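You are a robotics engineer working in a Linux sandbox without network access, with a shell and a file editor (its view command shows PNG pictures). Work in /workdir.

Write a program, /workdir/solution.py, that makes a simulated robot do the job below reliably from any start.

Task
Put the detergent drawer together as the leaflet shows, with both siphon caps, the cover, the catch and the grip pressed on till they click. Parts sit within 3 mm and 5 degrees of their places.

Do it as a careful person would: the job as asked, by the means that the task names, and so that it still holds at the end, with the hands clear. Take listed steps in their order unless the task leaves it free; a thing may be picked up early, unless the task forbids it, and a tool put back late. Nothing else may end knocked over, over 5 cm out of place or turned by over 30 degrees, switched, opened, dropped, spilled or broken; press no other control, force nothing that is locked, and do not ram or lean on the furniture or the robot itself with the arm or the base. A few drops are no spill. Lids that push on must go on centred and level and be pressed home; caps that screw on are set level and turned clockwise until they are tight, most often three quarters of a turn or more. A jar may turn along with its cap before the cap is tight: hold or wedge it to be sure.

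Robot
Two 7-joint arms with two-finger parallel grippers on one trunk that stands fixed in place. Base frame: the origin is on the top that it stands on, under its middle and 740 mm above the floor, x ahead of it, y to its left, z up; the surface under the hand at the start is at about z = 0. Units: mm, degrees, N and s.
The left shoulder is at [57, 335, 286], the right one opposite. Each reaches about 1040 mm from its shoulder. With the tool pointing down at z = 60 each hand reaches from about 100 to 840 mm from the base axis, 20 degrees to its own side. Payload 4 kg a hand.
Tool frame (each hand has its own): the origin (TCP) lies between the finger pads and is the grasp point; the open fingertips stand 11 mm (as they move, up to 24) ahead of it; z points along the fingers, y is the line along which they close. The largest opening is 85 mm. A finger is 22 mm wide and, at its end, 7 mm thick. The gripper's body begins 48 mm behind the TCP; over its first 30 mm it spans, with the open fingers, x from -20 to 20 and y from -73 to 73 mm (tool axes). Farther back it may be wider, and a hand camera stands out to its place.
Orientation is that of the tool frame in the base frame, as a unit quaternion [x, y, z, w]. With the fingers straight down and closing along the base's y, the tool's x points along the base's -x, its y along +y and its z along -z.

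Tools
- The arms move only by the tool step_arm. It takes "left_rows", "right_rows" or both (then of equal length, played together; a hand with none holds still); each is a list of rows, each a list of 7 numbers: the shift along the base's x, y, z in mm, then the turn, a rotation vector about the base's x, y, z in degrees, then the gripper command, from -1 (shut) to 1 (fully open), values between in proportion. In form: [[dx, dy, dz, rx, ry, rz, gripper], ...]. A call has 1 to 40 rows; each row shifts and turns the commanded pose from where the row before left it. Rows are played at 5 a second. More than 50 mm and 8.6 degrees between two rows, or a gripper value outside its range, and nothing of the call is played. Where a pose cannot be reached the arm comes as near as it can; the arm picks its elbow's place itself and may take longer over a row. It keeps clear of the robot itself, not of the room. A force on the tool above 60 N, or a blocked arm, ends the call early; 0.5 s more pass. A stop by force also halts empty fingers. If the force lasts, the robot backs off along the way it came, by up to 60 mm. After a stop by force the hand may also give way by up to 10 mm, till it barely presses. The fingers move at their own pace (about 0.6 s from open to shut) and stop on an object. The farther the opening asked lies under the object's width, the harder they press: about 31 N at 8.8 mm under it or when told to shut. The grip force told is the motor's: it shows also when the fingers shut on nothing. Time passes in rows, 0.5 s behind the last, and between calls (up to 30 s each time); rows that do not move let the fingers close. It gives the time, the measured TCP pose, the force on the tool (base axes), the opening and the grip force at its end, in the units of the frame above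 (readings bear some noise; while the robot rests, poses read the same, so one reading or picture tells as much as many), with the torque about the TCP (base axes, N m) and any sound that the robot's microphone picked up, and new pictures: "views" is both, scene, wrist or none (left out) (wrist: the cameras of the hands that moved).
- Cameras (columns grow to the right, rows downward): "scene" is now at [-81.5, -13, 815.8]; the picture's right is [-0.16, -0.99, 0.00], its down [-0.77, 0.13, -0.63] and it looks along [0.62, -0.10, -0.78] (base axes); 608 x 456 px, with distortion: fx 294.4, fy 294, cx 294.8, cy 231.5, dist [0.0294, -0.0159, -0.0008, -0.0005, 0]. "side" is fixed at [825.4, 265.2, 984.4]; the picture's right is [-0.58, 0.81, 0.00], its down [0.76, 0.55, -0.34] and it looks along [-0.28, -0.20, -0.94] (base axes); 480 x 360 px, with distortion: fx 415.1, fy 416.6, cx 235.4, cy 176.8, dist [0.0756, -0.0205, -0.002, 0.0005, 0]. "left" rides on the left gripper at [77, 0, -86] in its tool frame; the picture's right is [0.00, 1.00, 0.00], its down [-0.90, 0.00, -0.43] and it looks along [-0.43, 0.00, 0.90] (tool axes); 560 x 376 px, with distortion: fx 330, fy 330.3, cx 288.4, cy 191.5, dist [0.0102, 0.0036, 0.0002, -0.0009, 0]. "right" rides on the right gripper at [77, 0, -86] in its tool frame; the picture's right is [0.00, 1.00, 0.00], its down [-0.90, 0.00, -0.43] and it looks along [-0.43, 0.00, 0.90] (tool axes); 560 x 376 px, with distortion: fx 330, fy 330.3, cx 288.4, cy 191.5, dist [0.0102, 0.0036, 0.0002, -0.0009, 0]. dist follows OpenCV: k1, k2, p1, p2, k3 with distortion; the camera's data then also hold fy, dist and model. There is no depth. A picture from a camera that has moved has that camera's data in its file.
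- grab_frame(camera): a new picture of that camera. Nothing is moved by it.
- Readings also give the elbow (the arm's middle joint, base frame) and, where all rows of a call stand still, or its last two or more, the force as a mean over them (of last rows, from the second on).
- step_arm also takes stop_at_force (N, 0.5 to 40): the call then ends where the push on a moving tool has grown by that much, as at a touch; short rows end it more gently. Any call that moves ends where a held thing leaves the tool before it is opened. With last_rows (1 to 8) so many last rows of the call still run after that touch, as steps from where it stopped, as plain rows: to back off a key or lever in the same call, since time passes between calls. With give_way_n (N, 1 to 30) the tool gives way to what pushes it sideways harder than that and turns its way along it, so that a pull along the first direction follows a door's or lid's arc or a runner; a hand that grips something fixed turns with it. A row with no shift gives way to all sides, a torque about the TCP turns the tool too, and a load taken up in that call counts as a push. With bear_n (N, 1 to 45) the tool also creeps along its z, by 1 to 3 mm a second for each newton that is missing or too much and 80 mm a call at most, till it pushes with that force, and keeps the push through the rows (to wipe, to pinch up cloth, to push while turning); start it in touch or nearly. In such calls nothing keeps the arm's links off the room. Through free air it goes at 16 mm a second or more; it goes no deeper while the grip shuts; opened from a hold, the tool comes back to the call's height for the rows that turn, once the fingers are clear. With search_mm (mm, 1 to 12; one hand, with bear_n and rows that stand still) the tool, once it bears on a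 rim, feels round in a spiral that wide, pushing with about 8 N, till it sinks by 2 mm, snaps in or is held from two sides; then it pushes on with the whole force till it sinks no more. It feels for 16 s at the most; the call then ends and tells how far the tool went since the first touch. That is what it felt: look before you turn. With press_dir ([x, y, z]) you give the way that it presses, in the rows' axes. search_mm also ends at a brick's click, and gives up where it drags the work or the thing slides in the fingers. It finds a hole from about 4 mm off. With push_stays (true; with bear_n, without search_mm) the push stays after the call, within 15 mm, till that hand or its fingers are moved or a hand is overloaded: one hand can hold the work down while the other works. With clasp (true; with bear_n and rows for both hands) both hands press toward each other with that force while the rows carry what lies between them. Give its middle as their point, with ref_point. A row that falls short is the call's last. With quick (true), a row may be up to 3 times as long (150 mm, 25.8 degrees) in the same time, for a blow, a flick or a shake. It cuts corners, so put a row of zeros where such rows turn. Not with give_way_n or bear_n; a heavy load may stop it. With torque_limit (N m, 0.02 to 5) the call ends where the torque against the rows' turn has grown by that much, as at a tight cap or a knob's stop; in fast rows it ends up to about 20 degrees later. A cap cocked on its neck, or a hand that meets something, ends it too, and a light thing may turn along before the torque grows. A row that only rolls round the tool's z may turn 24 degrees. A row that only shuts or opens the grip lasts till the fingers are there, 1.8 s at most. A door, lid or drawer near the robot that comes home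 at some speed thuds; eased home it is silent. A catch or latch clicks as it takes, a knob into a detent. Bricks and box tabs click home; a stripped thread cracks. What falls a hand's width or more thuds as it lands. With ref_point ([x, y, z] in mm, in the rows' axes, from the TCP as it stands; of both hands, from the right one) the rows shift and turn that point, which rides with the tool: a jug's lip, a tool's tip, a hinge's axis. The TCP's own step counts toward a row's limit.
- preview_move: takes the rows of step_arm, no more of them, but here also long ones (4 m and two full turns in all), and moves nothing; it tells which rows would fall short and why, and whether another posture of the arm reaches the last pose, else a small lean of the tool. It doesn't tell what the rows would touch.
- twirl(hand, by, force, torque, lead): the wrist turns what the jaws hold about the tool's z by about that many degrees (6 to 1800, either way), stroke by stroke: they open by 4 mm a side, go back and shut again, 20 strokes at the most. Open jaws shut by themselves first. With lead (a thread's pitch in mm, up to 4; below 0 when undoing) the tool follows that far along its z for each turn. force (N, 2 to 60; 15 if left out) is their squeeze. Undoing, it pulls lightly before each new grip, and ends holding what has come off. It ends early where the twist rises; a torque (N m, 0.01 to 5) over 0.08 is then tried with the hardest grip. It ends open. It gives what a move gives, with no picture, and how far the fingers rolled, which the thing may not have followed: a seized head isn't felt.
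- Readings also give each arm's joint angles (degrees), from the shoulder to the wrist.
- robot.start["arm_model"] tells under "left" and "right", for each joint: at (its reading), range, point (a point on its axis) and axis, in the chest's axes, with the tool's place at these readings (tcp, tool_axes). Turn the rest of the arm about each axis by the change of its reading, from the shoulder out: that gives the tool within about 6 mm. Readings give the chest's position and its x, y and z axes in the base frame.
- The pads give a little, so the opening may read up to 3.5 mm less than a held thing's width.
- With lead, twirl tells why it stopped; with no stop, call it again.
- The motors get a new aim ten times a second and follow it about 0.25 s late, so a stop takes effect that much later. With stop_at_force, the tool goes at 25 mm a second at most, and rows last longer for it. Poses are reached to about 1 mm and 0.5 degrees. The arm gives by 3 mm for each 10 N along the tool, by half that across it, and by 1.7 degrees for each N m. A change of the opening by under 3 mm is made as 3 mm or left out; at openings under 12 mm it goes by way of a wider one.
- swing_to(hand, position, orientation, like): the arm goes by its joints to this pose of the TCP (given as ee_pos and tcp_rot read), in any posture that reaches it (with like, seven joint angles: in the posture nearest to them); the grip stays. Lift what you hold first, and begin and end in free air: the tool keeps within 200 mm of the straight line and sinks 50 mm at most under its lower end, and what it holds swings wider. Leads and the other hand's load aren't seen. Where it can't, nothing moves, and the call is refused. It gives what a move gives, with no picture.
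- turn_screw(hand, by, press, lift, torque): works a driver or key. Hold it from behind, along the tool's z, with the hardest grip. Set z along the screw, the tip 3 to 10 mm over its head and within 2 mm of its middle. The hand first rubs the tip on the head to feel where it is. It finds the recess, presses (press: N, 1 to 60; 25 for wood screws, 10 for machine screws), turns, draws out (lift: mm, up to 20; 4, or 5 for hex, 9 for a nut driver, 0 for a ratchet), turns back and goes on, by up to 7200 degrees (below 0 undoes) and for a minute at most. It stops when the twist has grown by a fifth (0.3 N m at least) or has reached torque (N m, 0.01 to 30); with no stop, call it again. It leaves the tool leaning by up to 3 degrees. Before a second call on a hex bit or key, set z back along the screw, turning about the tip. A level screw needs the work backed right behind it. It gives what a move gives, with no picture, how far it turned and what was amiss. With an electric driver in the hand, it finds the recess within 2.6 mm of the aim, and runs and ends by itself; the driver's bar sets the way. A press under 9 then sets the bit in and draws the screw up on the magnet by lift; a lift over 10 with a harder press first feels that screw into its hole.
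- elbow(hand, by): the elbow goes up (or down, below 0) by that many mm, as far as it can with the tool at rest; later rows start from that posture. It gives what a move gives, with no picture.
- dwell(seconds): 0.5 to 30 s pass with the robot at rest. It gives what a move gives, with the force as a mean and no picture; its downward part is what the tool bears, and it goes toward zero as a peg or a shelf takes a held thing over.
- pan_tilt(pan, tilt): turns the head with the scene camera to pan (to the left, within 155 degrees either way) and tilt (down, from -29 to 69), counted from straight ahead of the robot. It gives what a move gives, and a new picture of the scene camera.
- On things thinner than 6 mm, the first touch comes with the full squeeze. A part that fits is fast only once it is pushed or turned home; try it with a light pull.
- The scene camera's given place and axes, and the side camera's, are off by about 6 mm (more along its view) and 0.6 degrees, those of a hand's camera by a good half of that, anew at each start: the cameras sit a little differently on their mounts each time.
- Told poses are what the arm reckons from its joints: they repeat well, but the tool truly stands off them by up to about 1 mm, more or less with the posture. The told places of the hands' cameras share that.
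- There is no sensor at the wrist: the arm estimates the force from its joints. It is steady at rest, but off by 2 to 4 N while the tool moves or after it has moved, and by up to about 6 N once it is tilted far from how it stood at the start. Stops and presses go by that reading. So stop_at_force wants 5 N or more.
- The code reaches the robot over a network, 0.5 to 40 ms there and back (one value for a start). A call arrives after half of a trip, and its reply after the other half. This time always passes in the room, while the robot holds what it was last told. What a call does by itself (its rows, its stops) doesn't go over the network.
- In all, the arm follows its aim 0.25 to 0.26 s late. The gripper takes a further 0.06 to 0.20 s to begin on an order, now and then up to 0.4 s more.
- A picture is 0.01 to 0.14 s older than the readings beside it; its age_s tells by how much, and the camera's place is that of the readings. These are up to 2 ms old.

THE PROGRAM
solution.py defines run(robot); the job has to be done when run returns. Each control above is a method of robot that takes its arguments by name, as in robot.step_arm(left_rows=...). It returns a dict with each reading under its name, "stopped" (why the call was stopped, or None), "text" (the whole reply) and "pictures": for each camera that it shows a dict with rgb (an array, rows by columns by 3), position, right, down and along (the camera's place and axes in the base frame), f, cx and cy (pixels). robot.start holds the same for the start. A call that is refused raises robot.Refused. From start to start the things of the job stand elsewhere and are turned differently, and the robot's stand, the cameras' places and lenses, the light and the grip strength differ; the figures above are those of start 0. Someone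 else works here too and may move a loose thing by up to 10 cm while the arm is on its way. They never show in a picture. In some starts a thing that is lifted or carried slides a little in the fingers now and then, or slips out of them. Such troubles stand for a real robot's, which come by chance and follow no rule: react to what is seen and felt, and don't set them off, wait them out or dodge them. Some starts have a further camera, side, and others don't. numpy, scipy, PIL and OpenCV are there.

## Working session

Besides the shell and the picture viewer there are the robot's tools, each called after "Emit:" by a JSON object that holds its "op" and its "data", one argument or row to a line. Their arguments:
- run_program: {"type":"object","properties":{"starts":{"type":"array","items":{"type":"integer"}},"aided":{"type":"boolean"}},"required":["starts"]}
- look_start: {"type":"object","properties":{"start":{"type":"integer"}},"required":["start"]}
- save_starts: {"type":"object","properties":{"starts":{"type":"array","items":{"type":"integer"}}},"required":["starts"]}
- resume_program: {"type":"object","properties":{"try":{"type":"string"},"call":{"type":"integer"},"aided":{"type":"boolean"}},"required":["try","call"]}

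Start 0 reads:
clock: 0.0
left_ee_pos: [471.8, 269.5, 288.6]
left_tcp_rot: [0.0, 1.0, 0.0, 0.0]
left_ft_force: [0.0, 0.0, 0.0]
left_wrist_torque: [0.0, 0.0, 0.0]
left_grip_width: 85.1
left_grasp_force: 0.1
left_joint angles: [-29.5, 25.0, -55.8, 89.8, 21.1, 76.5, 151.2]
left_elbow: [206.9, 422.1, 668.9]
right_ee_pos: [430.8, -160.8, 266.0]
right_tcp_rot: [-0.001, 1.0, 0.0, 0.0]
right_ft_force: [0.0, 0.0, 0.0]
right_wrist_torque: [0.0, 0.0, 0.0]
right_grip_width: 85.1
right_grasp_force: 0.1
right_joint angles: [-7.1, 21.3, -43.6, 94.5, 15.4, 70.3, 140.4]
right_elbow: [205.9, -355.9, 679.9]
chest position: [0.2, 0.0, 285.8]
chest axes: [[1.0, -0.0002, 0.0], [0.0002, 1.0, 0.0], [0.0, 0.0, 1.0]]
head pan, tilt: [-9.4, 51.2]
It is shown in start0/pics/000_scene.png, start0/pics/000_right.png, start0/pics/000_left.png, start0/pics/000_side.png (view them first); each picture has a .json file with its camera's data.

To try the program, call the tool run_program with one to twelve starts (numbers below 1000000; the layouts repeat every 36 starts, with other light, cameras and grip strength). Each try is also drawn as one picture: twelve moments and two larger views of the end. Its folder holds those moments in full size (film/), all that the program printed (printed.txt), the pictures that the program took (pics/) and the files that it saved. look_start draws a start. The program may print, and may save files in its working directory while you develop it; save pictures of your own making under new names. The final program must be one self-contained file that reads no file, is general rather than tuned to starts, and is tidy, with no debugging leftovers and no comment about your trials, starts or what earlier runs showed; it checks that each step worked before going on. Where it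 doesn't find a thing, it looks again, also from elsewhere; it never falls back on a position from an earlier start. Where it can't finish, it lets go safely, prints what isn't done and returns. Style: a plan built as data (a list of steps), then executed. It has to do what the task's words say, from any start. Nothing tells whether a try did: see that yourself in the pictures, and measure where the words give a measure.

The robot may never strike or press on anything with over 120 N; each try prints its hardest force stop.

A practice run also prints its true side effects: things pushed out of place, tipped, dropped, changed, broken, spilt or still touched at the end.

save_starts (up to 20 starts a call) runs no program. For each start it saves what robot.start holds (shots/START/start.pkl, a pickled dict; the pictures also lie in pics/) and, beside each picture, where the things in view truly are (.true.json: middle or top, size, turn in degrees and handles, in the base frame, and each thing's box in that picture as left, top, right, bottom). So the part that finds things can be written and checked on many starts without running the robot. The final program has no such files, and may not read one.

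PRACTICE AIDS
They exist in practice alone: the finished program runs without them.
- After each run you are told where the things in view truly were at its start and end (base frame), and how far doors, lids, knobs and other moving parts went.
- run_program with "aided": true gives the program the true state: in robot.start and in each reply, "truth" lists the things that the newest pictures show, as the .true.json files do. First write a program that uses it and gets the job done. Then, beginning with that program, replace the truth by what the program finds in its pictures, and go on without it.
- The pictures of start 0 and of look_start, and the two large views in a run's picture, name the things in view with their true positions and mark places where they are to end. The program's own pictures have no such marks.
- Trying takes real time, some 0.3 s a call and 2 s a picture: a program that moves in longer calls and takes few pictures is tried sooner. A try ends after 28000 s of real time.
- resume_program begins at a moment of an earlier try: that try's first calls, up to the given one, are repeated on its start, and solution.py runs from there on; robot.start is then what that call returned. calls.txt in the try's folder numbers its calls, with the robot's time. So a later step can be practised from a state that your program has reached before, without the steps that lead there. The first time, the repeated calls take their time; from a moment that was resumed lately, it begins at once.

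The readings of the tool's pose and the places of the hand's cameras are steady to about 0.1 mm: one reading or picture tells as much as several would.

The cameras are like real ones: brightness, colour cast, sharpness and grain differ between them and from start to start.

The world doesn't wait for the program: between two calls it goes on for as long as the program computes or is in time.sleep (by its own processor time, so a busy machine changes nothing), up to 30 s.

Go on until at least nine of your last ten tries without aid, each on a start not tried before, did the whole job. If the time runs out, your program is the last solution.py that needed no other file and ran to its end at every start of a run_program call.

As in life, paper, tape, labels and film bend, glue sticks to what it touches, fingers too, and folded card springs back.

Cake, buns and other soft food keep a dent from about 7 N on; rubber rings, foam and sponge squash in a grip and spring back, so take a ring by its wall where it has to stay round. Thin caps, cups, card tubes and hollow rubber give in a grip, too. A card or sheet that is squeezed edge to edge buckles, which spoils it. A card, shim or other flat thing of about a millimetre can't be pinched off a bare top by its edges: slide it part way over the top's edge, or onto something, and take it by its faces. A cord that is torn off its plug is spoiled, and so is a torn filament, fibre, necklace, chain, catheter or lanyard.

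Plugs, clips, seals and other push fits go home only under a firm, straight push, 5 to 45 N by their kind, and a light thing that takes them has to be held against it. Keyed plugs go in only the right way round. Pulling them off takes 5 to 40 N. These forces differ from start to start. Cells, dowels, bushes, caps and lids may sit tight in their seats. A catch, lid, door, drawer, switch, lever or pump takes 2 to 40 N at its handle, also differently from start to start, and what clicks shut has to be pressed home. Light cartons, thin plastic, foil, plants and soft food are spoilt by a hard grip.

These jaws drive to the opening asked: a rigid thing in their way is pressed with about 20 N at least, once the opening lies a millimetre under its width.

```bash
cd /workdir; ls -laR . | head -50; cat start0/pics/*.json; nproc; free -g; python3 -c "import cv2, scipy, numpy, sys; print(cv2.__version__, scipy.__version__, numpy.__version__, sys.version)"; pip list 2>/dev/null
```

```text
.:
total 16
drwxr-xr-x  4 agent agent 4096 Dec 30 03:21 .
drwxr-xr-x 22 root  root  4096 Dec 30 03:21 ..
drwxr-xr-x  2 agent agent 4096 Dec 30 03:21 pics
drwxr-xr-x  3 agent agent 4096 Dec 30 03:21 start0

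./pics:
total 8
drwxr-xr-x 2 agent agent 4096 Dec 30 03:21 .
drwxr-xr-x 4 agent agent 4096 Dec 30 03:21 ..

./start0:
total 12
drwxr-xr-x 3 agent agent 4096 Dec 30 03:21 .
drwxr-xr-x 4 agent agent 4096 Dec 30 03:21 ..
drwxr-xr-x 2 agent agent 4096 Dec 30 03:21 pics

./start0/pics:
total 1260
drwxr-xr-x 2 agent agent   4096 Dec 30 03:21 .
drwxr-xr-x 3 agent agent   4096 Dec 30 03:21 ..
-rw-r--r-- 1 agent agent    269 Jan  1  1970 000_left.json
-rw-r--r-- 1 agent agent 247343 Jan  1  1970 000_left.png
-rw-r--r-- 1 agent agent    269 Jan  1  1970 000_right.json
-rw-r--r-- 1 agent agent 341128 Jan  1  1970 000_right.png
-rw-r--r-- 1 agent agent    276 Jan  1  1970 000_scene.json
-rw-r--r-- 1 agent agent 386099 Jan  1  1970 000_scene.png
-rw-r--r-- 1 agent agent    271 Jan  1  1970 000_side.json
-rw-r--r-- 1 agent agent 278958 Jan  1  1970 000_side.png
{"position": [395.7, 270.5, 373.7], "right": [-0.0007, 1.0, -0.0006], "down": [0.9033, 0.001, 0.429], "along": [0.429, -0.0003, -0.9033], "f": 330.0, "cx": 288.4, "cy": 191.5, "fy": 330.3, "dist": [0.0102, 0.0036, 0.0002, -0.0009, 0], "model": "radial", "age_s": 0.054}{"position": [353.5, -161.0, 351.0], "right": [-0.0017, 1.0, 0.0004], "down": [0.903, 0.0014, 0.4298], "along": [0.4298, 0.0011, -0.903], "f": 330.0, "cx": 288.4, "cy": 191.5, "fy": 330.3, "dist": [0.0102, 0.0036, 0.0002, -0.0009, 0], "model": "radial", "age_s": 0.042}{"position": [-81.5, -13.0, 815.8], "right": [-0.1632, -0.9866, 0.0], "down": [-0.7689, 0.1272, -0.6266], "along": [0.6182, -0.1022, -0.7794], "f": 294.4, "cx": 294.8, "cy": 231.5, "fy": 294.0, "dist": [0.0294, -0.0159, -0.0008, -0.0005, 0], "model": "radial", "age_s": 0.032}{"position": [825.4, 265.2, 984.4], "right": [-0.5833, 0.8123, 0.0], "down": [0.7643, 0.5488, -0.3385], "along": [-0.275, -0.1975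, -0.941], "f": 415.1, "cx": 235.4, "cy": 176.8, "fy": 416.6, "dist": [0.0756, -0.0205, -0.002, 0.0005, 0], "model": "radial", "age_s": 0.057}2
               total        used        free      shared  buff/cache   available
Mem:               3           0           3           0           0           3
Swap:              0           0           0
4.12.0 1.16.1 2.3.5 3.13.15 (main, Aug  5 2026, 12:25:43) [GCC 15.3.0]
```

View /workdir/start0/pics/000_scene.png

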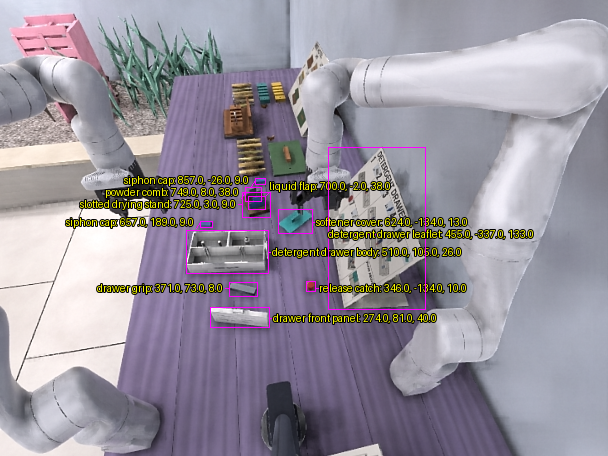

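View /workdir/start0/pics/000_right.png

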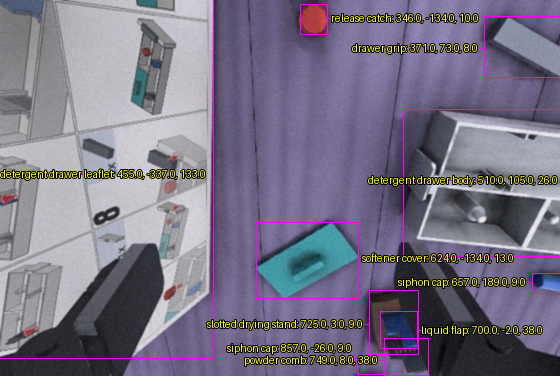

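View /workdir/start0/pics/000_left.png

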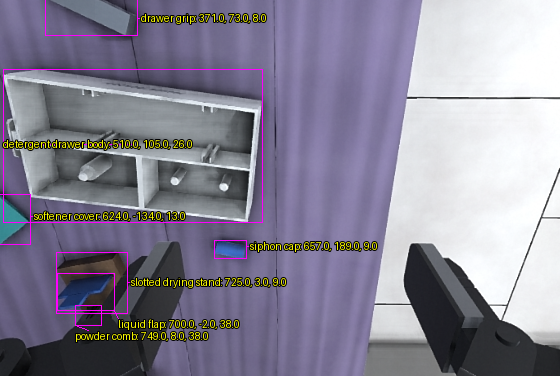

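View /workdir/start0/pics/000_side.png

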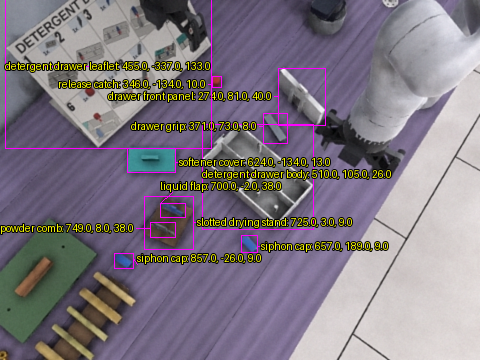

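Emit:
{"op": "save_starts", "data": {
  "starts": [0,1,2,3,4,5,6,7,8,9,10,11,12,13,14,15,16,17,18,19]
}}

```text
shots/0: start.pkl, pics/000_scene.true.json, pics/000_right.true.json, pics/000_left.true.json, pics/000_side.true.json
shots/1: start.pkl, pics/000_scene.true.json, pics/000_right.true.json, pics/000_left.true.json, pics/000_side.true.json
shots/2: start.pkl, pics/000_scene.true.json, pics/000_right.true.json, pics/000_left.true.json, pics/000_side.true.json
shots/3: start.pkl, pics/000_scene.true.json, pics/000_right.true.json, pics/000_left.true.json, pics/000_side.true.json
shots/4: start.pkl, pics/000_scene.true.json, pics/000_right.true.json, pics/000_left.true.json, pics/000_side.true.json
shots/5: start.pkl, pics/000_scene.true.json, pics/000_right.true.json, pics/000_left.true.json, pics/000_side.true.json
shots/6: start.pkl, pics/000_scene.true.json, pics/000_right.true.json, pics/000_left.true.json, pics/000_side.true.json
shots/7: start.pkl, pics/000_scene.true.json, pics/000_right.true.json, pics/000_left.true.json, pics/000_side.true.json
shots/8: start.pkl, pics/000_scene.true.json, pics/000_right.true.json, pics/000_left.true.json, pics/000_side.true.json
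shots/9: start.pkl, pics/000_scene.true.json, pics/000_right.true.json, pics/000_left.true.json, pics/000_side.true.json
shots/10: start.pkl, pics/000_scene.true.json, pics/000_right.true.json, pics/000_left.true.json, pics/000_side.true.json
shots/11: start.pkl, pics/000_scene.true.json, pics/000_right.true.json, pics/000_left.true.json, pics/000_side.true.json
shots/12: start.pkl, pics/000_scene.true.json, pics/000_right.true.json, pics/000_left.true.json, pics/000_side.true.json
shots/13: start.pkl, pics/000_scene.true.json, pics/000_right.true.json, pics/000_left.true.json, pics/000_side.true.json
shots/14: start.pkl, pics/000_scene.true.json, pics/000_right.true.json, pics/000_left.true.json, pics/000_side.true.json
shots/15: start.pkl, pics/000_scene.true.json, pics/000_right.true.json, pics/000_left.true.json, pics/000_side.true.json
shots/16: start.pkl, pics/000_scene.true.json, pics/000_right.true.json, pics/000_left.true.json, pics/000_side.true.json
shots/17: start.pkl, pics/000_scene.true.json, pics/000_right.true.json, pics/000_left.true.json, pics/000_side.true.json
shots/18: start.pkl, pics/000_scene.true.json, pics/000_right.true.json, pics/000_left.true.json, pics/000_side.true.json
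shots/19: start.pkl, pics/000_scene.true.json, pics/000_right.true.json, pics/000_left.true.json, pics/000_side.true.json
```

Emit:
{"op": "look_start", "data": {
  "start": 1
}}

```text
clock: 0.0
left_ee_pos: [446.6, 605.8, 312.4]
left_tcp_rot: [0.0, 1.0, 0.0, 0.0]
left_ft_force: [0.0, 0.0, 0.0]
left_wrist_torque: [0.0, 0.0, 0.0]
left_grip_width: 85.2
left_grasp_force: 0.0
left_joint angles: [-19.5, 23.7, 25.3, 77.1, -10.0, 81.4, -135.6]
left_elbow: [220.0, 393.0, 670.0]
right_ee_pos: [375.3, 26.0, 332.4]
right_tcp_rot: [0.0, 1.0, 0.001, 0.0]
right_ft_force: [0.0, 0.0, 0.0]
right_wrist_torque: [0.0, 0.0, 0.0]
right_grip_width: 85.2
right_grasp_force: 0.1
right_joint angles: [52.5, 22.6, 6.7, 73.3, -2.7, 84.2, 134.0]
right_elbow: [163.1, -203.9, 674.0]
chest position: [0.1, 0.0, 285.9]
chest axes: [[1.0, 0.0004, 0.0], [-0.0004, 1.0, 0.0], [0.0, 0.0, 1.0]]
head pan, tilt: [38.6, 64.6]
pictures: runs/002_start1/pics/000_scene.png, runs/002_start1/pics/000_right.png, runs/002_start1/pics/000_left.png, runs/002_start1/pics/000_side.png
```

```bash
cd /workdir; ls shots/0 shots/0/pics; cat shots/0/pics/000_scene.true.json; echo; python3 -c "
import pickle
d=pickle.load(open('shots/0/start.pkl','rb'))
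for k,v in d.items():
    if k!='pictures': print(k, ':', v)
for k,v in d['pictures'].items(): print(k, {a:(b if a!='rgb' else b.shape) for a,b in v.items()})
"
```

```text
shots/0:
pics
start.pkl

shots/0/pics:
000_left.json
000_left.png
000_left.true.json
000_right.json
000_right.png
000_right.true.json
000_scene.json
000_scene.png
000_scene.true.json
000_side.json
000_side.png
000_side.true.json
{"time_s": 0.0, "things": [{"name": "detergent drawer body", "centre": [510.0, 105.0, 26.0], "size": [248.0, 130.0, 52.0], "yaw": -97.0, "tilt": 0, "foot_top_z": [0.0, 52.0], "box": [186, 230, 268, 273]}, {"name": "liquid flap", "centre": [700.0, -2.0, 38.0], "size": [4.0, 59.0, 66.0], "yaw": -168.0, "tilt": 0, "foot_top_z": [5.0, 71.0], "box": [248, 196, 265, 209]}, {"name": "powder comb", "centre": [749.0, 8.0, 38.0], "size": [4.0, 59.0, 66.0], "yaw": -168.0, "tilt": 0, "foot_top_z": [5.0, 71.0], "box": [245, 187, 261, 201]}, {"name": "drawer front panel", "centre": [274.0, 81.0, 40.0], "size": [22.0, 156.0, 80.0], "yaw": 164.0, "tilt": 0, "foot_top_z": [0.0, 80.0], "box": [210, 307, 269, 327]}, {"name": "siphon cap", "centre": [657.0, 189.0, 9.0], "size": [18.0, 18.0, 39.0], "yaw": -102.0, "tilt": 90, "foot_top_z": [0.0, 18.0], "box": [200, 221, 212, 227]}, {"name": "siphon cap", "centre": [857.0, -26.0, 9.0], "size": [18.0, 18.0, 39.0], "yaw": 92.0, "tilt": 90, "foot_top_z": [0.0, 18.0], "box": [255, 178, 265, 184]}, {"name": "softener cover", "centre": [624.0, -134.0, 13.0], "size": [118.0, 64.0, 26.0], "yaw": 126.0, "tilt": 0, "foot_top_z": [0.0, 26.0], "box": [278, 209, 312, 233]}, {"name": "release catch", "centre": [346.0, -134.0, 10.0], "size": [24.0, 24.0, 20.0], "yaw": -19.0, "tilt": 0, "foot_top_z": [0.0, 20.0], "box": [306, 281, 315, 291]}, {"name": "drawer grip",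 "centre": [371.0, 73.0, 8.0], "size": [20.0, 80.0, 16.0], "yaw": -24.0, "tilt": 0, "foot_top_z": [0.0, 16.0], "box": [229, 282, 257, 296]}, {"name": "detergent drawer leaflet", "centre": [455.0, -337.0, 133.0], "size": [420.0, 193.0, 265.0], "yaw": 173.0, "tilt": 0, "foot_top_z": [0.0, 265.0], "box": [328, 147, 425, 309]}, {"name": "slotted drying stand", "centre": [725.0, 3.0, 9.0], "size": [100.0, 80.0, 18.0], "yaw": -168.0, "tilt": 0, "foot_top_z": [0.0, 18.0], "box": [242, 192, 270, 217]}]}
stopped : None
text : clock: 0.0
left_ee_pos: [471.8, 269.5, 288.6]
left_tcp_rot: [0.0, 1.0, 0.0, 0.0]
left_ft_force: [0.0, 0.0, 0.0]
left_wrist_torque: [0.0, 0.0, 0.0]
left_grip_width: 85.1
left_grasp_force: 0.1
left_joint angles: [-29.5, 25.0, -55.8, 89.8, 21.1, 76.5, 151.2]
left_elbow: [206.9, 422.1, 668.9]
right_ee_pos: [430.8, -160.8, 266.0]
right_tcp_rot: [-0.001, 1.0, 0.0, 0.0]
right_ft_force: [0.0, 0.0, 0.0]
right_wrist_torque: [0.0, 0.0, 0.0]
right_grip_width: 85.1
right_grasp_force: 0.1
right_joint angles: [-7.1, 21.3, -43.6, 94.5, 15.4, 70.3, 140.4]
right_elbow: [205.9, -355.9, 679.9]
chest position: [0.2, 0.0, 285.8]
chest axes: [[1.0, -0.0002, 0.0], [0.0002, 1.0, 0.0], [0.0, 0.0, 1.0]]
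head pan, tilt: [-9.4, 51.2]
clock : 0.0
left_ee_pos : [471.8, 269.5, 288.6]
left_tcp_rot : [0.0, 1.0, 0.0, 0.0]
left_ft_force : [0.0, 0.0, 0.0]
left_wrist_torque : [0.0, 0.0, 0.0]
left_grip_width : 85.1
left_grasp_force : 0.1
left_joint angles : [-29.5, 25.0, -55.8, 89.8, 21.1, 76.5, 151.2]
left_elbow : [206.9, 422.1, 668.9]
right_ee_pos : [430.8, -160.8, 266.0]
right_tcp_rot : [-0.001, 1.0, 0.0, 0.0]
right_ft_force : [0.0, 0.0, 0.0]
right_wrist_torque : [0.0, 0.0, 0.0]
right_grip_width : 85.1
right_grasp_force : 0.1
right_joint angles : [-7.1, 21.3, -43.6, 94.5, 15.4, 70.3, 140.4]
right_elbow : [205.9, -355.9, 679.9]
chest position : [0.2, 0.0, 285.8]
chest axes : [[1.0, -0.0002, 0.0], [0.0002, 1.0, 0.0], [0.0, 0.0, 1.0]]
head pan, tilt : [-9.4, 51.2]
arm_model : {'left': {'at': [-29.55, 24.99, -55.79, 89.79, 21.06, 76.46, 151.22], 'range': [[-175.0, 175.0], [-126.0, 126.0], [-175.0, 175.0], [2.0, 145.0], [-175.0, 175.0], [-117.0, 117.0], [-175.0, 175.0]], 'point': [[60.0, 330.0, -128.3], [57.3, 334.7, 0.0], [131.5, 384.0, 190.7], [206.4, 422.4, 383.6], [381.7, 319.5, 337.1], [472.0, 269.8, 312.2], [471.9, 269.7, 144.8]], 'axis': [[0.0, 0.0, -1.0], [-0.4931, 0.87, 0.0], [0.3675, 0.2083, 0.9064], [0.3748, 0.8588, -0.3493], [0.8525, -0.4673, -0.2342], [0.4807, 0.8769, 0.0], [0.0, 0.0, -1.0]], 'slides': [False, False, False, False, False, False, False], 'tcp': [471.9, 269.7, 2.7], 'tool_axes': [[-1.0, -0.0009, 0.0], [-0.0009, 1.0, 0.0], [0.0, 0.0, -1.0]]}, 'right': {'at': [-7.14, 21.28, -43.6, 94.53, 15.4, 70.33, 140.35], 'range': [[-175.0, 175.0], [-126.0, 126.0], [-175.0, 175.0], [2.0, 145.0], [-175.0, 175.0], [-117.0, 117.0], [-175.0, 175.0]], 'point': [[60.0, -330.0, -128.3], [59.3, -335.3, 0.0], [134.3, -351.2, 196.1], [206.5, -355.6, 393.7], [354.1, -225.0, 325.4],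 [430.7, -161.1, 289.8], [430.7, -160.8, 122.4]], 'axis': [[0.0, 0.0, 1.0], [0.1244, 0.9922, 0.0], [-0.3601, 0.0451, -0.9318], [-0.5476, 0.7984, 0.2503], [-0.7245, -0.6021, 0.3355], [-0.6391, 0.7691, 0.0001], [-0.0008, -0.0008, 1.0]], 'slides': [False, False, False, False, False, False, False], 'tcp': [430.8, -160.7, -19.7], 'tool_axes': [[-1.0, -0.0013, -0.0008], [-0.0013, 1.0, 0.0008], [0.0008, 0.0008, -1.0]]}}
scene {'position': array([-81.5, -13. , 815.8]), 'right': array([-0.1632, -0.9866,  0.    ]), 'down': array([-0.7689,  0.1272, -0.6266]), 'along': array([ 0.6182, -0.1022, -0.7794]), 'f': 294.4, 'cx': 294.8, 'cy': 231.5, 'fy': 294.0, 'dist': array([ 0.0294, -0.0159, -0.0008, -0.0005,  0.    ]), 'model': 'radial', 'age_s': 0.032, 'rgb': (456, 608, 3)}
right {'position': array([ 353.5, -161. ,  351. ]), 'right': array([-1.7e-03,  1.0e+00,  4.0e-04]), 'down': array([0.903 , 0.0014, 0.4298]), 'along': array([ 0.4298,  0.0011, -0.903 ]), 'f': 330.0, 'cx': 288.4, 'cy': 191.5, 'fy': 330.3, 'dist': array([ 0.0102,  0.0036,  0.0002, -0.0009,  0.    ]), 'model': 'radial', 'age_s': 0.042, 'rgb': (376, 560, 3)}
left {'position': array([395.7, 270.5, 373.7]), 'right': array([-7.e-04,  1.e+00, -6.e-04]), 'down': array([0.9033, 0.001 , 0.429 ]), 'along': array([ 4.290e-01, -3.000e-04, -9.033e-01]), 'f': 330.0, 'cx': 288.4, 'cy': 191.5, 'fy': 330.3, 'dist': array([ 0.0102,  0.0036,  0.0002, -0.0009,  0.    ]), 'model': 'radial', 'age_s': 0.054, 'rgb': (376, 560, 3)}
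side {'position': array([825.4, 265.2, 984.4]), 'right': array([-0.5833,  0.8123,  0.    ]), 'down': array([ 0.7643,  0.5488, -0.3385]), 'along': array([-0.275 , -0.1975, -0.941 ]), 'f': 415.1, 'cx': 235.4, 'cy': 176.8, 'fy': 416.6, 'dist': array([ 0.0756, -0.0205, -0.002 ,  0.0005,  0.    ]), 'model': 'radial', 'age_s': 0.057, 'rgb': (360, 480, 3)}
```

View /workdir/runs/002_start1/pics/000_scene.png

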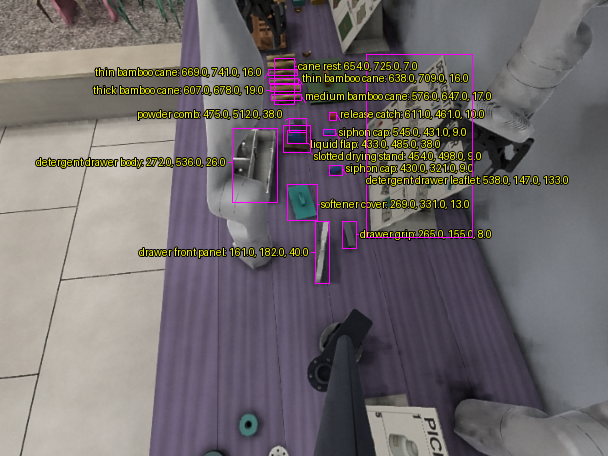

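Emit:
{"op": "save_starts", "data": {
  "starts": [20,21,22,23,24,25,26,27,28,29,30,31,32,33,34,35,36,37,38,39]
}}

```text
shots/20: start.pkl, pics/000_scene.true.json, pics/000_right.true.json, pics/000_left.true.json, pics/000_side.true.json
shots/21: start.pkl, pics/000_scene.true.json, pics/000_right.true.json, pics/000_left.true.json, pics/000_side.true.json
shots/22: start.pkl, pics/000_scene.true.json, pics/000_right.true.json, pics/000_left.true.json, pics/000_side.true.json
shots/23: start.pkl, pics/000_scene.true.json, pics/000_right.true.json, pics/000_left.true.json, pics/000_side.true.json
shots/24: start.pkl, pics/000_scene.true.json, pics/000_right.true.json, pics/000_left.true.json, pics/000_side.true.json
shots/25: start.pkl, pics/000_scene.true.json, pics/000_right.true.json, pics/000_left.true.json, pics/000_side.true.json
start 26: the simulator could not run this start; take another
shots/27: start.pkl, pics/000_scene.true.json, pics/000_right.true.json, pics/000_left.true.json, pics/000_side.true.json
shots/28: start.pkl, pics/000_scene.true.json, pics/000_right.true.json, pics/000_left.true.json, pics/000_side.true.json
shots/29: start.pkl, pics/000_scene.true.json, pics/000_right.true.json, pics/000_left.true.json, pics/000_side.true.json
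shots/30: start.pkl, pics/000_scene.true.json, pics/000_right.true.json, pics/000_left.true.json, pics/000_side.true.json
shots/31: start.pkl, pics/000_scene.true.json, pics/000_right.true.json, pics/000_left.true.json, pics/000_side.true.json
shots/32: start.pkl, pics/000_scene.true.json, pics/000_right.true.json, pics/000_left.true.json, pics/000_side.true.json
shots/33: start.pkl, pics/000_scene.true.json, pics/000_right.true.json, pics/000_left.true.json, pics/000_side.true.json
shots/34: start.pkl, pics/000_scene.true.json, pics/000_right.true.json, pics/000_left.true.json, pics/000_side.true.json
shots/35: start.pkl, pics/000_scene.true.json, pics/000_right.true.json, pics/000_left.true.json, pics/000_side.true.json
shots/36: start.pkl, pics/000_scene.true.json, pics/000_right.true.json, pics/000_left.true.json, pics/000_side.true.json
shots/37: start.pkl, pics/000_scene.true.json, pics/000_right.true.json, pics/000_left.true.json, pics/000_side.true.json
shots/38: start.pkl, pics/000_scene.true.json, pics/000_right.true.json, pics/000_left.true.json, pics/000_side.true.json
shots/39: start.pkl, pics/000_scene.true.json, pics/000_right.true.json, pics/000_left.true.json, pics/000_side.true.json
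```

```bash
cd /workdir; cat > tab.py <<'E'
import json,glob,pickle,sys
for s in range(40):
    d=pickle.load(open(f'shots/{s}/start.pkl','rb'))
    th={}
    for f in sorted(glob.glob(f'shots/{s}/pics/*.true.json')):
        for t in json.load(open(f))['things']:
            th[(t['name'],tuple(t['centre']))]=t
    print('==',s,list(d['pictures']),d['left_ee_pos'],d['right_ee_pos'],d['head pan, tilt'], 'cam',d['pictures']['scene']['position'],d['pictures']['scene']['rgb'].shape, d['chest position'])
    for k,t in sorted(th.items()):
        print('   ',t['name'],[int(x) for x in t['centre']],[int(x) for x in t['size']],t['yaw'],t['tilt'], {a:b for a,b in t.items() if a not in ('name','centre','size','yaw','tilt','foot_top_z','box')} or '')
E
python3 tab.py > tab.txt; head -120 tab.txt
```

```text
== 0 ['scene', 'right', 'left', 'side'] [471.8, 269.5, 288.6] [430.8, -160.8, 266.0] [-9.4, 51.2] cam [-81.5 -13.  815.8] (456, 608, 3) [0.2, 0.0, 285.8]
    detergent drawer body [510, 105, 26] [248, 130, 52] -97.0 0 
    detergent drawer leaflet [455, -337, 133] [420, 193, 265] 173.0 0 
    drawer front panel [274, 81, 40] [22, 156, 80] 164.0 0 
    drawer grip [371, 73, 8] [20, 80, 16] -24.0 0 
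    liquid flap [700, -2, 38] [4, 59, 66] -168.0 0 
    powder comb [749, 8, 38] [4, 59, 66] -168.0 0 
    release catch [346, -134, 10] [24, 24, 20] -19.0 0 
    siphon cap [657, 189, 9] [18, 18, 39] -102.0 90 
    siphon cap [857, -26, 9] [18, 18, 39] 92.0 90 
    slotted drying stand [725, 3, 9] [100, 80, 18] -168.0 0 
    softener cover [624, -134, 13] [118, 64, 26] 126.0 0 
== 1 ['scene', 'right', 'left', 'side'] [446.6, 605.8, 312.4] [375.3, 26.0, 332.4] [38.6, 64.6] cam [-110.3   39.6  798.9] (456, 608, 3) [0.1, 0.0, 285.9]
    cane rest [654, 725, 7] [252, 55, 13] -135.0 0 
    detergent drawer body [272, 536, 26] [248, 130, 52] 35.0 0 
    detergent drawer leaflet [538, 147, 133] [420, 193, 265] -145.0 0 
    drawer front panel [161, 182, 40] [22, 156, 80] -61.0 0 
    drawer grip [265, 155, 8] [20, 80, 16] 138.0 0 
    liquid flap [433, 485, 38] [4, 59, 66] -148.0 0 
    medium bamboo cane [576, 647, 17] [14, 14, 110] -135.0 90 
    powder comb [475, 512, 38] [4, 59, 66] -148.0 0 
    release catch [611, 461, 10] [24, 24, 20] 150.0 0 
    siphon cap [430, 321, 9] [18, 18, 39] -21.0 90 
    siphon cap [545, 431, 9] [18, 18, 39] -56.0 90 
    slotted drying stand [454, 498, 9] [100, 80, 18] -148.0 0 
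    softener cover [269, 331, 13] [118, 64, 26] -126.0 0 
    thick bamboo cane [607, 678, 19] [17, 17, 110] -135.0 90 
    thin bamboo cane [638, 709, 16] [11, 11, 110] -135.0 90 
    thin bamboo cane [669, 741, 16] [11, 11, 110] -135.0 90 
== 2 ['scene', 'right', 'left', 'side'] [429.6, 163.5, 338.3] [488.8, -236.8, 257.3] [4.7, 58.9] cam [-89.3   5.9 805.6] (456, 608, 3) [-0.0, -0.2, 285.5]
    detergent drawer body [393, 114, 26] [248, 130, 52] 0.0 0 
    detergent drawer leaflet [429, -341, 133] [420, 193, 265] 171.0 0 
    drawer front panel [143, -51, 40] [22, 156, 80] 7.0 0 
    drawer grip [260, -38, 8] [20, 80, 16] 137.0 0 
    liquid flap [699, 53, 38] [4, 59, 66] -166.0 0 
    powder comb [748, 65, 38] [4, 59, 66] -166.0 0 
    release catch [166, 87, 10] [24, 24, 20] 70.0 0 
    siphon cap [357, -156, 9] [18, 18, 39] 104.0 90 
    siphon cap [648, -106, 9] [18, 18, 39] -25.0 90 
    softener cover [504, -119, 13] [118, 64, 26] 124.0 0 
== 3 ['scene', 'right', 'left', 'side'] [423.4, 571.1, 350.2] [376.0, 1.0, 294.5] [31.7, 46.2] cam [-88.2  44.3 822.9] (456, 608, 3) [0.2, -0.1, 285.8]
    detergent drawer body [392, 358, 26] [248, 130, 52] -134.0 0 
    detergent drawer leaflet [685, 141, 133] [420, 193, 265] -124.0 0 
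    drawer front panel [176, 412, 40] [22, 156, 80] 69.0 0 
    drawer grip [379, 122, 8] [20, 80, 16] -134.0 0 
    liquid flap [574, 427, 38] [4, 59, 66] -127.0 0 
    medium bamboo cane [682, 612, 17] [14, 14, 110] -135.0 90 
    powder comb [604, 466, 38] [4, 59, 66] -127.0 0 
    release catch [273, 165, 10] [24, 24, 20] 17.0 0 
    siphon cap [599, 286, 9] [18, 18, 39] -151.0 90 
    siphon cap [679, 500, 9] [18, 18, 39] -169.0 90 
    slotted drying stand [589, 447, 9] [100, 80, 18] -127.0 0 
    softener cover [489, 240, 13] [118, 64, 26] -163.0 0 
    thick bamboo cane [713, 643, 19] [17, 17, 110] -135.0 90 
== 4 ['scene', 'right', 'left', 'side'] [490.7, 233.4, 254.1] [437.7, -141.1, 355.2] [-7.7, 57.4] cam [-87.9  -9.7 807.5] (456, 608, 3) [0.1, 0.2, 285.8]
    detergent drawer body [515, 134, 26] [248, 130, 52] -98.0 0 
    detergent drawer leaflet [556, -326, 133] [420, 193, 265] -170.0 0 
    drawer front panel [329, 110, 40] [22, 156, 80] -13.0 0 
    drawer grip [199, -167, 8] [20, 80, 16] -124.0 0 
    liquid flap [656, 73, 38] [4, 59, 66] -164.0 0 
    powder comb [704, 87, 38] [4, 59, 66] -164.0 0 
    release catch [233, -69, 10] [24, 24, 20] 118.0 0 
    siphon cap [385, -70, 9] [18, 18, 39] 94.0 90 
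    siphon cap [682, -92, 9] [18, 18, 39] 161.0 90 
    slotted drying stand [680, 80, 9] [100, 80, 18] -164.0 0 
    softener cover [553, -93, 13] [118, 64, 26] 144.0 0 
== 5 ['scene', 'right', 'left', 'side'] [510.5, 280.3, 267.8] [421.2, -185.8, 344.8] [-9.7, 58.6] cam [-89.7 -12.  806. ] (456, 608, 3) [-0.0, 0.1, 285.8]
    detergent drawer body [612, 157, 26] [248, 130, 52] 84.0 0 
    detergent drawer leaflet [533, -307, 133] [420, 193, 265] 180.0 0 
    drawer front panel [319, 25, 40] [22, 156, 80] -90.0 0 
    drawer grip [370, -55, 8] [20, 80, 16] -153.0 0 
    liquid flap [781, -44, 38] [4, 59, 66] 178.0 0 
    powder comb [831, -46, 38] [4, 59, 66] 178.0 0 
    release catch [365, -132, 10] [24, 24, 20] -169.0 0 
    siphon cap [611, -144, 9] [18, 18, 39] 56.0 90 
    siphon cap [715, -145, 9] [18, 18, 39] 102.0 90 
    softener cover [619, -67, 13] [118, 64, 26] 175.0 0 
== 6 ['scene', 'right', 'left', 'side'] [422.8, 181.4, 344.7] [444.9, -118.2, 309.5] [-4.4, 63.4] cam [-95.   -5.1 800.2] (456, 608, 3) [-0.1, -0.1, 285.8]
    detergent drawer body [501, 164, 26] [248, 130, 52] 46.0 0 
    detergent drawer leaflet [417, -275, 133] [420, 193, 265] 167.0 0 
    drawer front panel [232, 159, 40] [22, 156, 80] 88.0 0 
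    drawer grip [312, 61, 8] [20, 80, 16] 86.0 0 
    liquid flap [720, 25, 38] [4, 59, 66] 175.0 0 
    powder comb [770, 20, 38] [4, 59, 66] 175.0 0 
    release catch [278, -5, 10] [24, 24, 20] -27.0 0 
    siphon cap [664, -93, 9] [18, 18, 39] -73.0 90 
    siphon cap [748, -157, 9] [18, 18, 39] -95.0 90 
    slotted drying stand [745, 23, 9] [100, 80, 18] 175.0 0 
    softener cover [530, -57, 13] [118, 64, 26] -155.0 0 
== 7 ['scene', 'right', 'left', 'side'] [536.9, 267.7, 259.3] [426.6, -170.5, 328.3] [10.6, 56.6] cam [-87.7  13.6 808.4] (456, 608, 3) [-0.0, -0.2, 285.9]
    detergent drawer body [578, 123, 26] [248, 130, 52] 95.0 0 
    detergent drawer leaflet [523, -334, 133] [420, 193, 265] 172.0 0 
    drawer front panel [276, 56, 40] [22, 156, 80] 10.0 0 
    drawer grip [406, -43, 8] [20, 80, 16] 128.0 0 
    liquid flap [715, 37, 38] [4, 59, 66] -170.0 0 
    powder comb [764, 45, 38] [4, 59, 66] -170.0 0 
    release catch [731, -128, 10] [24, 24, 20] -32.0 0 
    siphon cap [530, -59, 9] [18, 18, 39] 111.0 90 
    siphon cap [821, -70, 9] [18, 18, 39] 22.0 90 
    slotted drying stand [739, 41, 9] [100, 80, 18] -170.0 0 
    softener cover [629, -85, 13] [118, 64, 26] 177.0 0 
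== 8 ['scene', 'right', 'left', 'side'] [407.4, 213.2, 317.4] [433.7, -153.6, 291.9] [-0.3, 56.4] cam [-8.610e+01 -3.000e-01  8.088e+02] (456, 608, 3) [-0.1, 0.2, 285.8]
    detergent drawer body [510, 131, 26] [248, 130, 52] 167.0 0 
    detergent drawer leaflet [519, -293, 133] [420, 193, 265] -172.0 0 
    drawer front panel [245, 184, 40] [22, 156, 80] -122.0 0 
    drawer grip [429, -35, 8] [20, 80, 16] 114.0 0 
    liquid flap [697, 92, 38] [4, 59, 66] -171.0 0 
    powder comb [746, 100, 38] [4, 59, 66] -171.0 0 
    release catch [604, -45, 10] [24, 24, 20] -10.0 0 
    siphon cap [550, -62, 9] [18, 18, 39] -180.0 90 
    siphon cap [814, 10, 9] [18, 18, 39] 82.0 90 
    softener cover [238, -84, 13] [118, 64, 26] -15.0 0 
== 9 ['scene', 'right', 'left', 'side'] [448.1, 550.7, 320.3] [370.7, 63.1, 294.0] [45.1, 55.6] cam [-107.2   52.9  809.8] (456, 608, 3) [-0.1, 0.0, 285.8]
    cane rest [689, 760, 7] [252, 55, 13] -135.0 0 
    detergent drawer body [224, 527, 26] [248, 130, 52] 180.0 0 
    detergent drawer leaflet [522, 161, 133] [420, 193, 265] -136.0 0 
    drawer front panel [294, 219, 40] [22, 156, 80] 177.0 0 
    drawer grip [367, 324, 8] [20, 80, 16] 48.0 0 
    liquid flap [524, 583, 38] [4, 59, 66] -153.0 0 
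    medium bamboo cane [611, 683, 17] [14, 14, 110] -135.0 90 Traceback (most recent call last):
  File "/workdir/tab.py", line 3, in <module>
    d=pickle.load(open(f'shots/{s}/start.pkl','rb'))
                  ~~~~^^^^^^^^^^^^^^^^^^^^^^^^^^^^^
FileNotFoundError: [Errno 2] No such file or directory: 'shots/26/start.pkl'
```

```bash
cd /workdir; sed -i 's/^for s in range(40):/for s in [i for i in range(40) if i!=26]:/' tab.py; python3 tab.py > tab.txt; cat > tab2.py <<'E'
import json,glob,pickle,sys
short={'detergent drawer body':'B','detergent drawer leaflet':'L','drawer front panel':'P','drawer grip':'G','liquid flap':'F','powder comb':'C','release catch':'R','siphon cap':'S','slotted drying stand':'St','softener cover':'Cv'}
others=set();sizes={}
for s in [i for i in range(40) if i!=26]:
    d=pickle.load(open(f'shots/{s}/start.pkl','rb'))
    th={}
    for f in sorted(glob.glob(f'shots/{s}/pics/*.true.json')):
        for t in json.load(open(f))['things']:
            th[(t['name'],tuple(t['centre']))]=t
    o=f"{s:2d} "
    for k,t in sorted(th.items()):
        if t['name'] in short:
            o+=f"{short[t['name']]}({t['centre'][0]:.0f},{t['centre'][1]:.0f},{t['yaw']:.0f}) "
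            sizes.setdefault(t['name'],set()).add((tuple(t['size']),t['tilt'],t['centre'][2]))
        else: others.add(t['name'])
    print(o)
print(others);print(sizes)
E
python3 tab2.py
python3 - <<'E'
import pickle,numpy as np
from PIL import Image
ss=[i for i in range(40) if i!=26]
for j in range(0,36,12):
    W=Image.new('RGB',(608*4,456*3))
    for i,s in enumerate(ss[j:j+12]):
        d=pickle.load(open(f'/workdir/shots/{s}/start.pkl','rb'))
        W.paste(Image.fromarray(d['pictures']['scene']['rgb']),((i%4)*608,(i//4)*456))
    W.save(f'/workdir/pics/m{j}.png')
E
```

```text
 0 B(510,105,-97) L(455,-337,173) P(274,81,164) G(371,73,-24) F(700,-2,-168) C(749,8,-168) R(346,-134,-19) S(657,189,-102) S(857,-26,92) St(725,3,-168) Cv(624,-134,126) 
 1 B(272,536,35) L(538,147,-145) P(161,182,-61) G(265,155,138) F(433,485,-148) C(475,512,-148) R(611,461,150) S(430,321,-21) S(545,431,-56) St(454,498,-148) Cv(269,331,-126) 
 2 B(393,114,0) L(429,-341,171) P(143,-51,7) G(260,-38,137) F(699,53,-166) C(748,65,-166) R(166,87,70) S(357,-156,104) S(648,-106,-25) Cv(504,-119,124) 
 3 B(392,358,-134) L(685,141,-124) P(176,412,69) G(379,122,-134) F(574,427,-127) C(604,466,-127) R(273,165,17) S(599,286,-151) S(679,500,-169) St(589,447,-127) Cv(489,240,-163) 
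 4 B(515,134,-98) L(556,-326,-170) P(329,110,-13) G(199,-167,-124) F(656,73,-164) C(704,87,-164) R(233,-69,118) S(385,-70,94) S(682,-92,161) St(680,80,-164) Cv(553,-93,144) 
 5 B(612,157,84) L(533,-307,180) P(319,25,-90) G(370,-55,-153) F(781,-44,178) C(831,-46,178) R(365,-132,-169) S(611,-144,56) S(715,-145,102) Cv(619,-67,175) 
 6 B(501,164,46) L(417,-275,167) P(232,159,88) G(312,61,86) F(720,25,175) C(770,20,175) R(278,-5,-27) S(664,-93,-73) S(748,-157,-95) St(745,23,175) Cv(530,-57,-155) 
 7 B(578,123,95) L(523,-334,172) P(276,56,10) G(406,-43,128) F(715,37,-170) C(764,45,-170) R(731,-128,-32) S(530,-59,111) S(821,-70,22) St(739,41,-170) Cv(629,-85,177) 
 8 B(510,131,167) L(519,-293,-172) P(245,184,-122) G(429,-35,114) F(697,92,-171) C(746,100,-171) R(604,-45,-10) S(550,-62,-180) S(814,10,82) Cv(238,-84,-15) 
 9 B(224,527,180) L(522,161,-136) P(294,219,177) G(367,324,48) F(524,583,-153) C(569,605,-153) R(446,620,104) S(530,456,-178) S(646,437,-145) St(547,594,-153) Cv(441,398,135) 
10 B(432,160,11) L(471,-293,-176) P(258,-20,9) G(130,17,35) F(660,11,-161) C(708,27,-161) R(602,207,-4) S(534,32,103) S(537,-48,-174) St(684,19,-161) Cv(419,-21,-164) 
11 B(417,113,101) L(441,-290,170) P(223,225,-140) G(218,-62,78) F(689,63,163) C(737,48,163) R(452,-96,-146) S(304,-118,18) S(501,-92,-87) St(713,55,163) Cv(577,97,-80) 
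12 B(562,118,1) L(632,-321,-172) P(305,21,179) G(308,-142,122) F(762,-33,165) C(810,-46,165) R(392,-104,147) S(525,-146,23) S(696,-14,116) Cv(562,-46,-174) 
13 B(430,133,-18) L(539,-318,-176) P(399,3,91) G(219,-126,-100) F(696,-53,154) C(741,-75,154) R(546,-6,74) S(701,-161,61) S(722,60,-112) Cv(556,-117,-13) 
14 B(491,163,-102) L(483,-340,173) P(251,104,-51) G(464,-106,-89) F(703,34,-163) C(751,49,-163) R(405,-160,-65) S(538,-22,-126) S(791,-52,16) St(727,42,-163) Cv(625,-139,30) 
15 B(344,114,17) L(445,-324,-174) P(156,-72,171) G(149,120,107) F(639,-16,171) C(688,-24,171) R(223,-28,-76) S(271,-88,-128) S(616,-100,-4) Cv(506,-90,147) 
16 B(224,409,115) L(578,21,-132) P(189,117,-49) G(264,-28,-98) F(425,503,-145) C(466,532,-145) R(396,87,151) S(329,143,168) S(622,318,-84) St(446,518,-145) Cv(480,268,4) 
17 B(208,417,-51) L(560,85,-144) P(130,205,-44) G(261,111,133) F(399,421,-123) C(426,463,-123) R(60,48,-43) S(263,235,86) S(343,114,154) St(413,442,-123) Cv(373,279,91) 
18 B(470,131,-168) L(490,-266,175) P(284,2,-2) G(448,-40,-93) F(696,98,-146) C(738,126,-146) R(401,-97,152) S(461,-100,-47) S(490,7,89) St(717,112,-146) Cv(594,-58,-156) 
19 B(568,120,-79) L(628,-337,-177) P(387,90,17) G(279,-92,-129) F(784,55,165) C(833,42,165) R(585,-62,87) S(388,-109,113) S(743,-142,-111) Cv(477,-121,96) 
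20 B(568,139,-153) L(462,-305,-178) P(287,128,-75) G(589,-133,69) F(677,-56,171) C(727,-64,171) R(264,-46,-155) S(597,-66,-5) S(752,173,-16) St(702,-60,171) Cv(467,-64,167) 
21 B(340,136,12) L(431,-314,-174) P(211,-112,108) G(384,-98,-42) F(682,-135,-165) C(730,-122,-165) R(688,15,-99) S(559,-154,-176) S(648,100,-64) St(706,-128,-165) Cv(555,-61,2) 
22 B(483,151,118) L(516,-334,177) P(281,145,-179) G(328,-98,-11) F(716,-58,-160) C(763,-41,-160) R(673,-194,22) S(573,-60,-96) S(639,-33,-52) St(739,-49,-160) Cv(470,-124,-162) 
23 B(440,63,-86) L(462,-330,179) P(294,169,-38) G(250,-137,-140) F(604,76,-162) C(651,92,-162) R(640,-114,121) S(559,-64,-136) S(620,-49,5) St(627,84,-162) Cv(387,-161,165) 
24 B(503,147,-51) L(522,-269,175) P(266,201,-147) G(305,-115,-80) F(701,95,170) C(751,87,170) R(325,75,-125) S(715,-63,-143) S(775,-73,-150) St(726,91,170) Cv(533,-76,-92) 
25 B(580,185,-126) L(501,-310,-176) P(373,19,179) G(444,-11,78) F(778,76,173) C(828,70,173) R(634,-83,-90) S(602,-35,-47) S(699,-64,-106) Cv(276,20,14) 
27 B(624,219,-155) L(550,-324,173) P(317,98,151) G(545,43,166) F(689,7,-154) C(733,29,-154) R(506,-115,150) S(730,-175,-175) S(742,-105,-151) St(711,18,-154) Cv(243,-49,-1) 
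28 B(522,115,-73) L(484,-329,-173) P(233,114,-50) G(264,-109,-100) F(666,5,174) C(716,0,174) R(359,43,25) S(443,-123,-122) S(595,-167,130) St(691,2,174) Cv(559,-89,-171) 
29 B(254,409,142) L(573,60,-132) P(162,90,-96) G(442,159,111) F(534,397,-121) C(560,440,-121) R(355,486,-37) S(298,111,-33) S(487,223,83) St(547,418,-121) Cv(340,206,-136) 
30 B(568,140,122) L(556,-326,178) P(246,90,-136) G(415,-121,64) F(739,96,170) C(788,87,170) R(299,-148,70) S(693,-60,119) S(769,-43,-156) Cv(587,-108,-52) 
31 B(575,181,85) L(495,-332,173) P(369,22,-168) G(433,-145,-32) F(771,-5,166) C(820,-17,166) R(479,-29,167) S(670,5,109) S(715,88,151) Cv(564,-107,164) 
32 B(394,138,72) L(342,-339,-174) P(170,59,24) G(198,-81,168) F(640,-4,-162) C(688,12,-162) R(255,1,167) S(637,-97,-61) S(666,-184,153) St(664,4,-162) Cv(313,-88,-177) 
33 B(522,153,-135) L(470,-302,175) P(344,132,-11) G(367,-94,-151) F(795,72,-157) C(841,92,-157) R(505,-150,-107) S(450,-146,-52) S(666,-114,-136) Cv(537,-58,-160) 
34 B(270,505,-99) L(568,168,-140) P(281,299,137) G(285,188,166) F(453,608,-162) C(501,624,-162) R(372,182,121) S(525,423,93) S(638,540,167) St(477,616,-162) Cv(417,314,30) 
35 B(392,148,-133) L(391,-329,-169) P(166,135,178) G(181,0,-157) F(629,-33,162) C(677,-48,162) R(560,64,-12) S(647,111,147) S(662,-187,152) St(653,-41,162) Cv(317,-124,-169) 
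36 B(510,105,-97) L(455,-337,173) P(274,81,164) G(371,73,-24) F(700,-2,-168) C(749,8,-168) R(346,-134,-19) S(657,189,-102) S(857,-26,92) Cv(624,-134,126) 
37 B(272,536,35) L(538,147,-145) P(161,182,-61) G(265,155,138) F(433,485,-148) C(475,512,-148) R(611,461,150) S(430,321,-21) S(545,431,-56) St(454,498,-148) Cv(269,331,-126) 
38 B(393,114,0) L(429,-341,171) P(143,-51,7) G(260,-38,137) F(699,53,-166) C(748,65,-166) R(166,87,70) S(357,-156,104) S(648,-106,-25) St(723,59,-166) Cv(504,-119,124) 
39 B(392,357,-134) L(685,141,-124) P(176,412,69) G(379,122,-134) F(574,426,-127) C(604,466,-127) R(273,165,17) S(599,286,-151) S(679,500,-169) St(589,446,-127) Cv(489,240,-163) 
{'cane rest', 'thick bamboo cane', 'medium bamboo cane', 'thin bamboo cane'}
{'detergent drawer body': {((248.0, 130.0, 52.0), 0, 26.0)}, 'detergent drawer leaflet': {((420.0, 193.0, 265.0), 0, 133.0)}, 'drawer front panel': {((22.0, 156.0, 80.0), 0, 40.0)}, 'drawer grip': {((20.0, 80.0, 16.0), 0, 8.0)}, 'liquid flap': {((4.0, 59.0, 66.0), 0, 38.0)}, 'powder comb': {((4.0, 59.0, 66.0), 0, 38.0)}, 'release catch': {((24.0, 24.0, 20.0), 0, 10.0)}, 'siphon cap': {((18.0, 18.0, 39.0), 90, 9.0)}, 'slotted drying stand': {((100.0, 80.0, 18.0), 0, 9.0)}, 'softener cover': {((118.0, 64.0, 26.0), 0, 13.0)}}
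```

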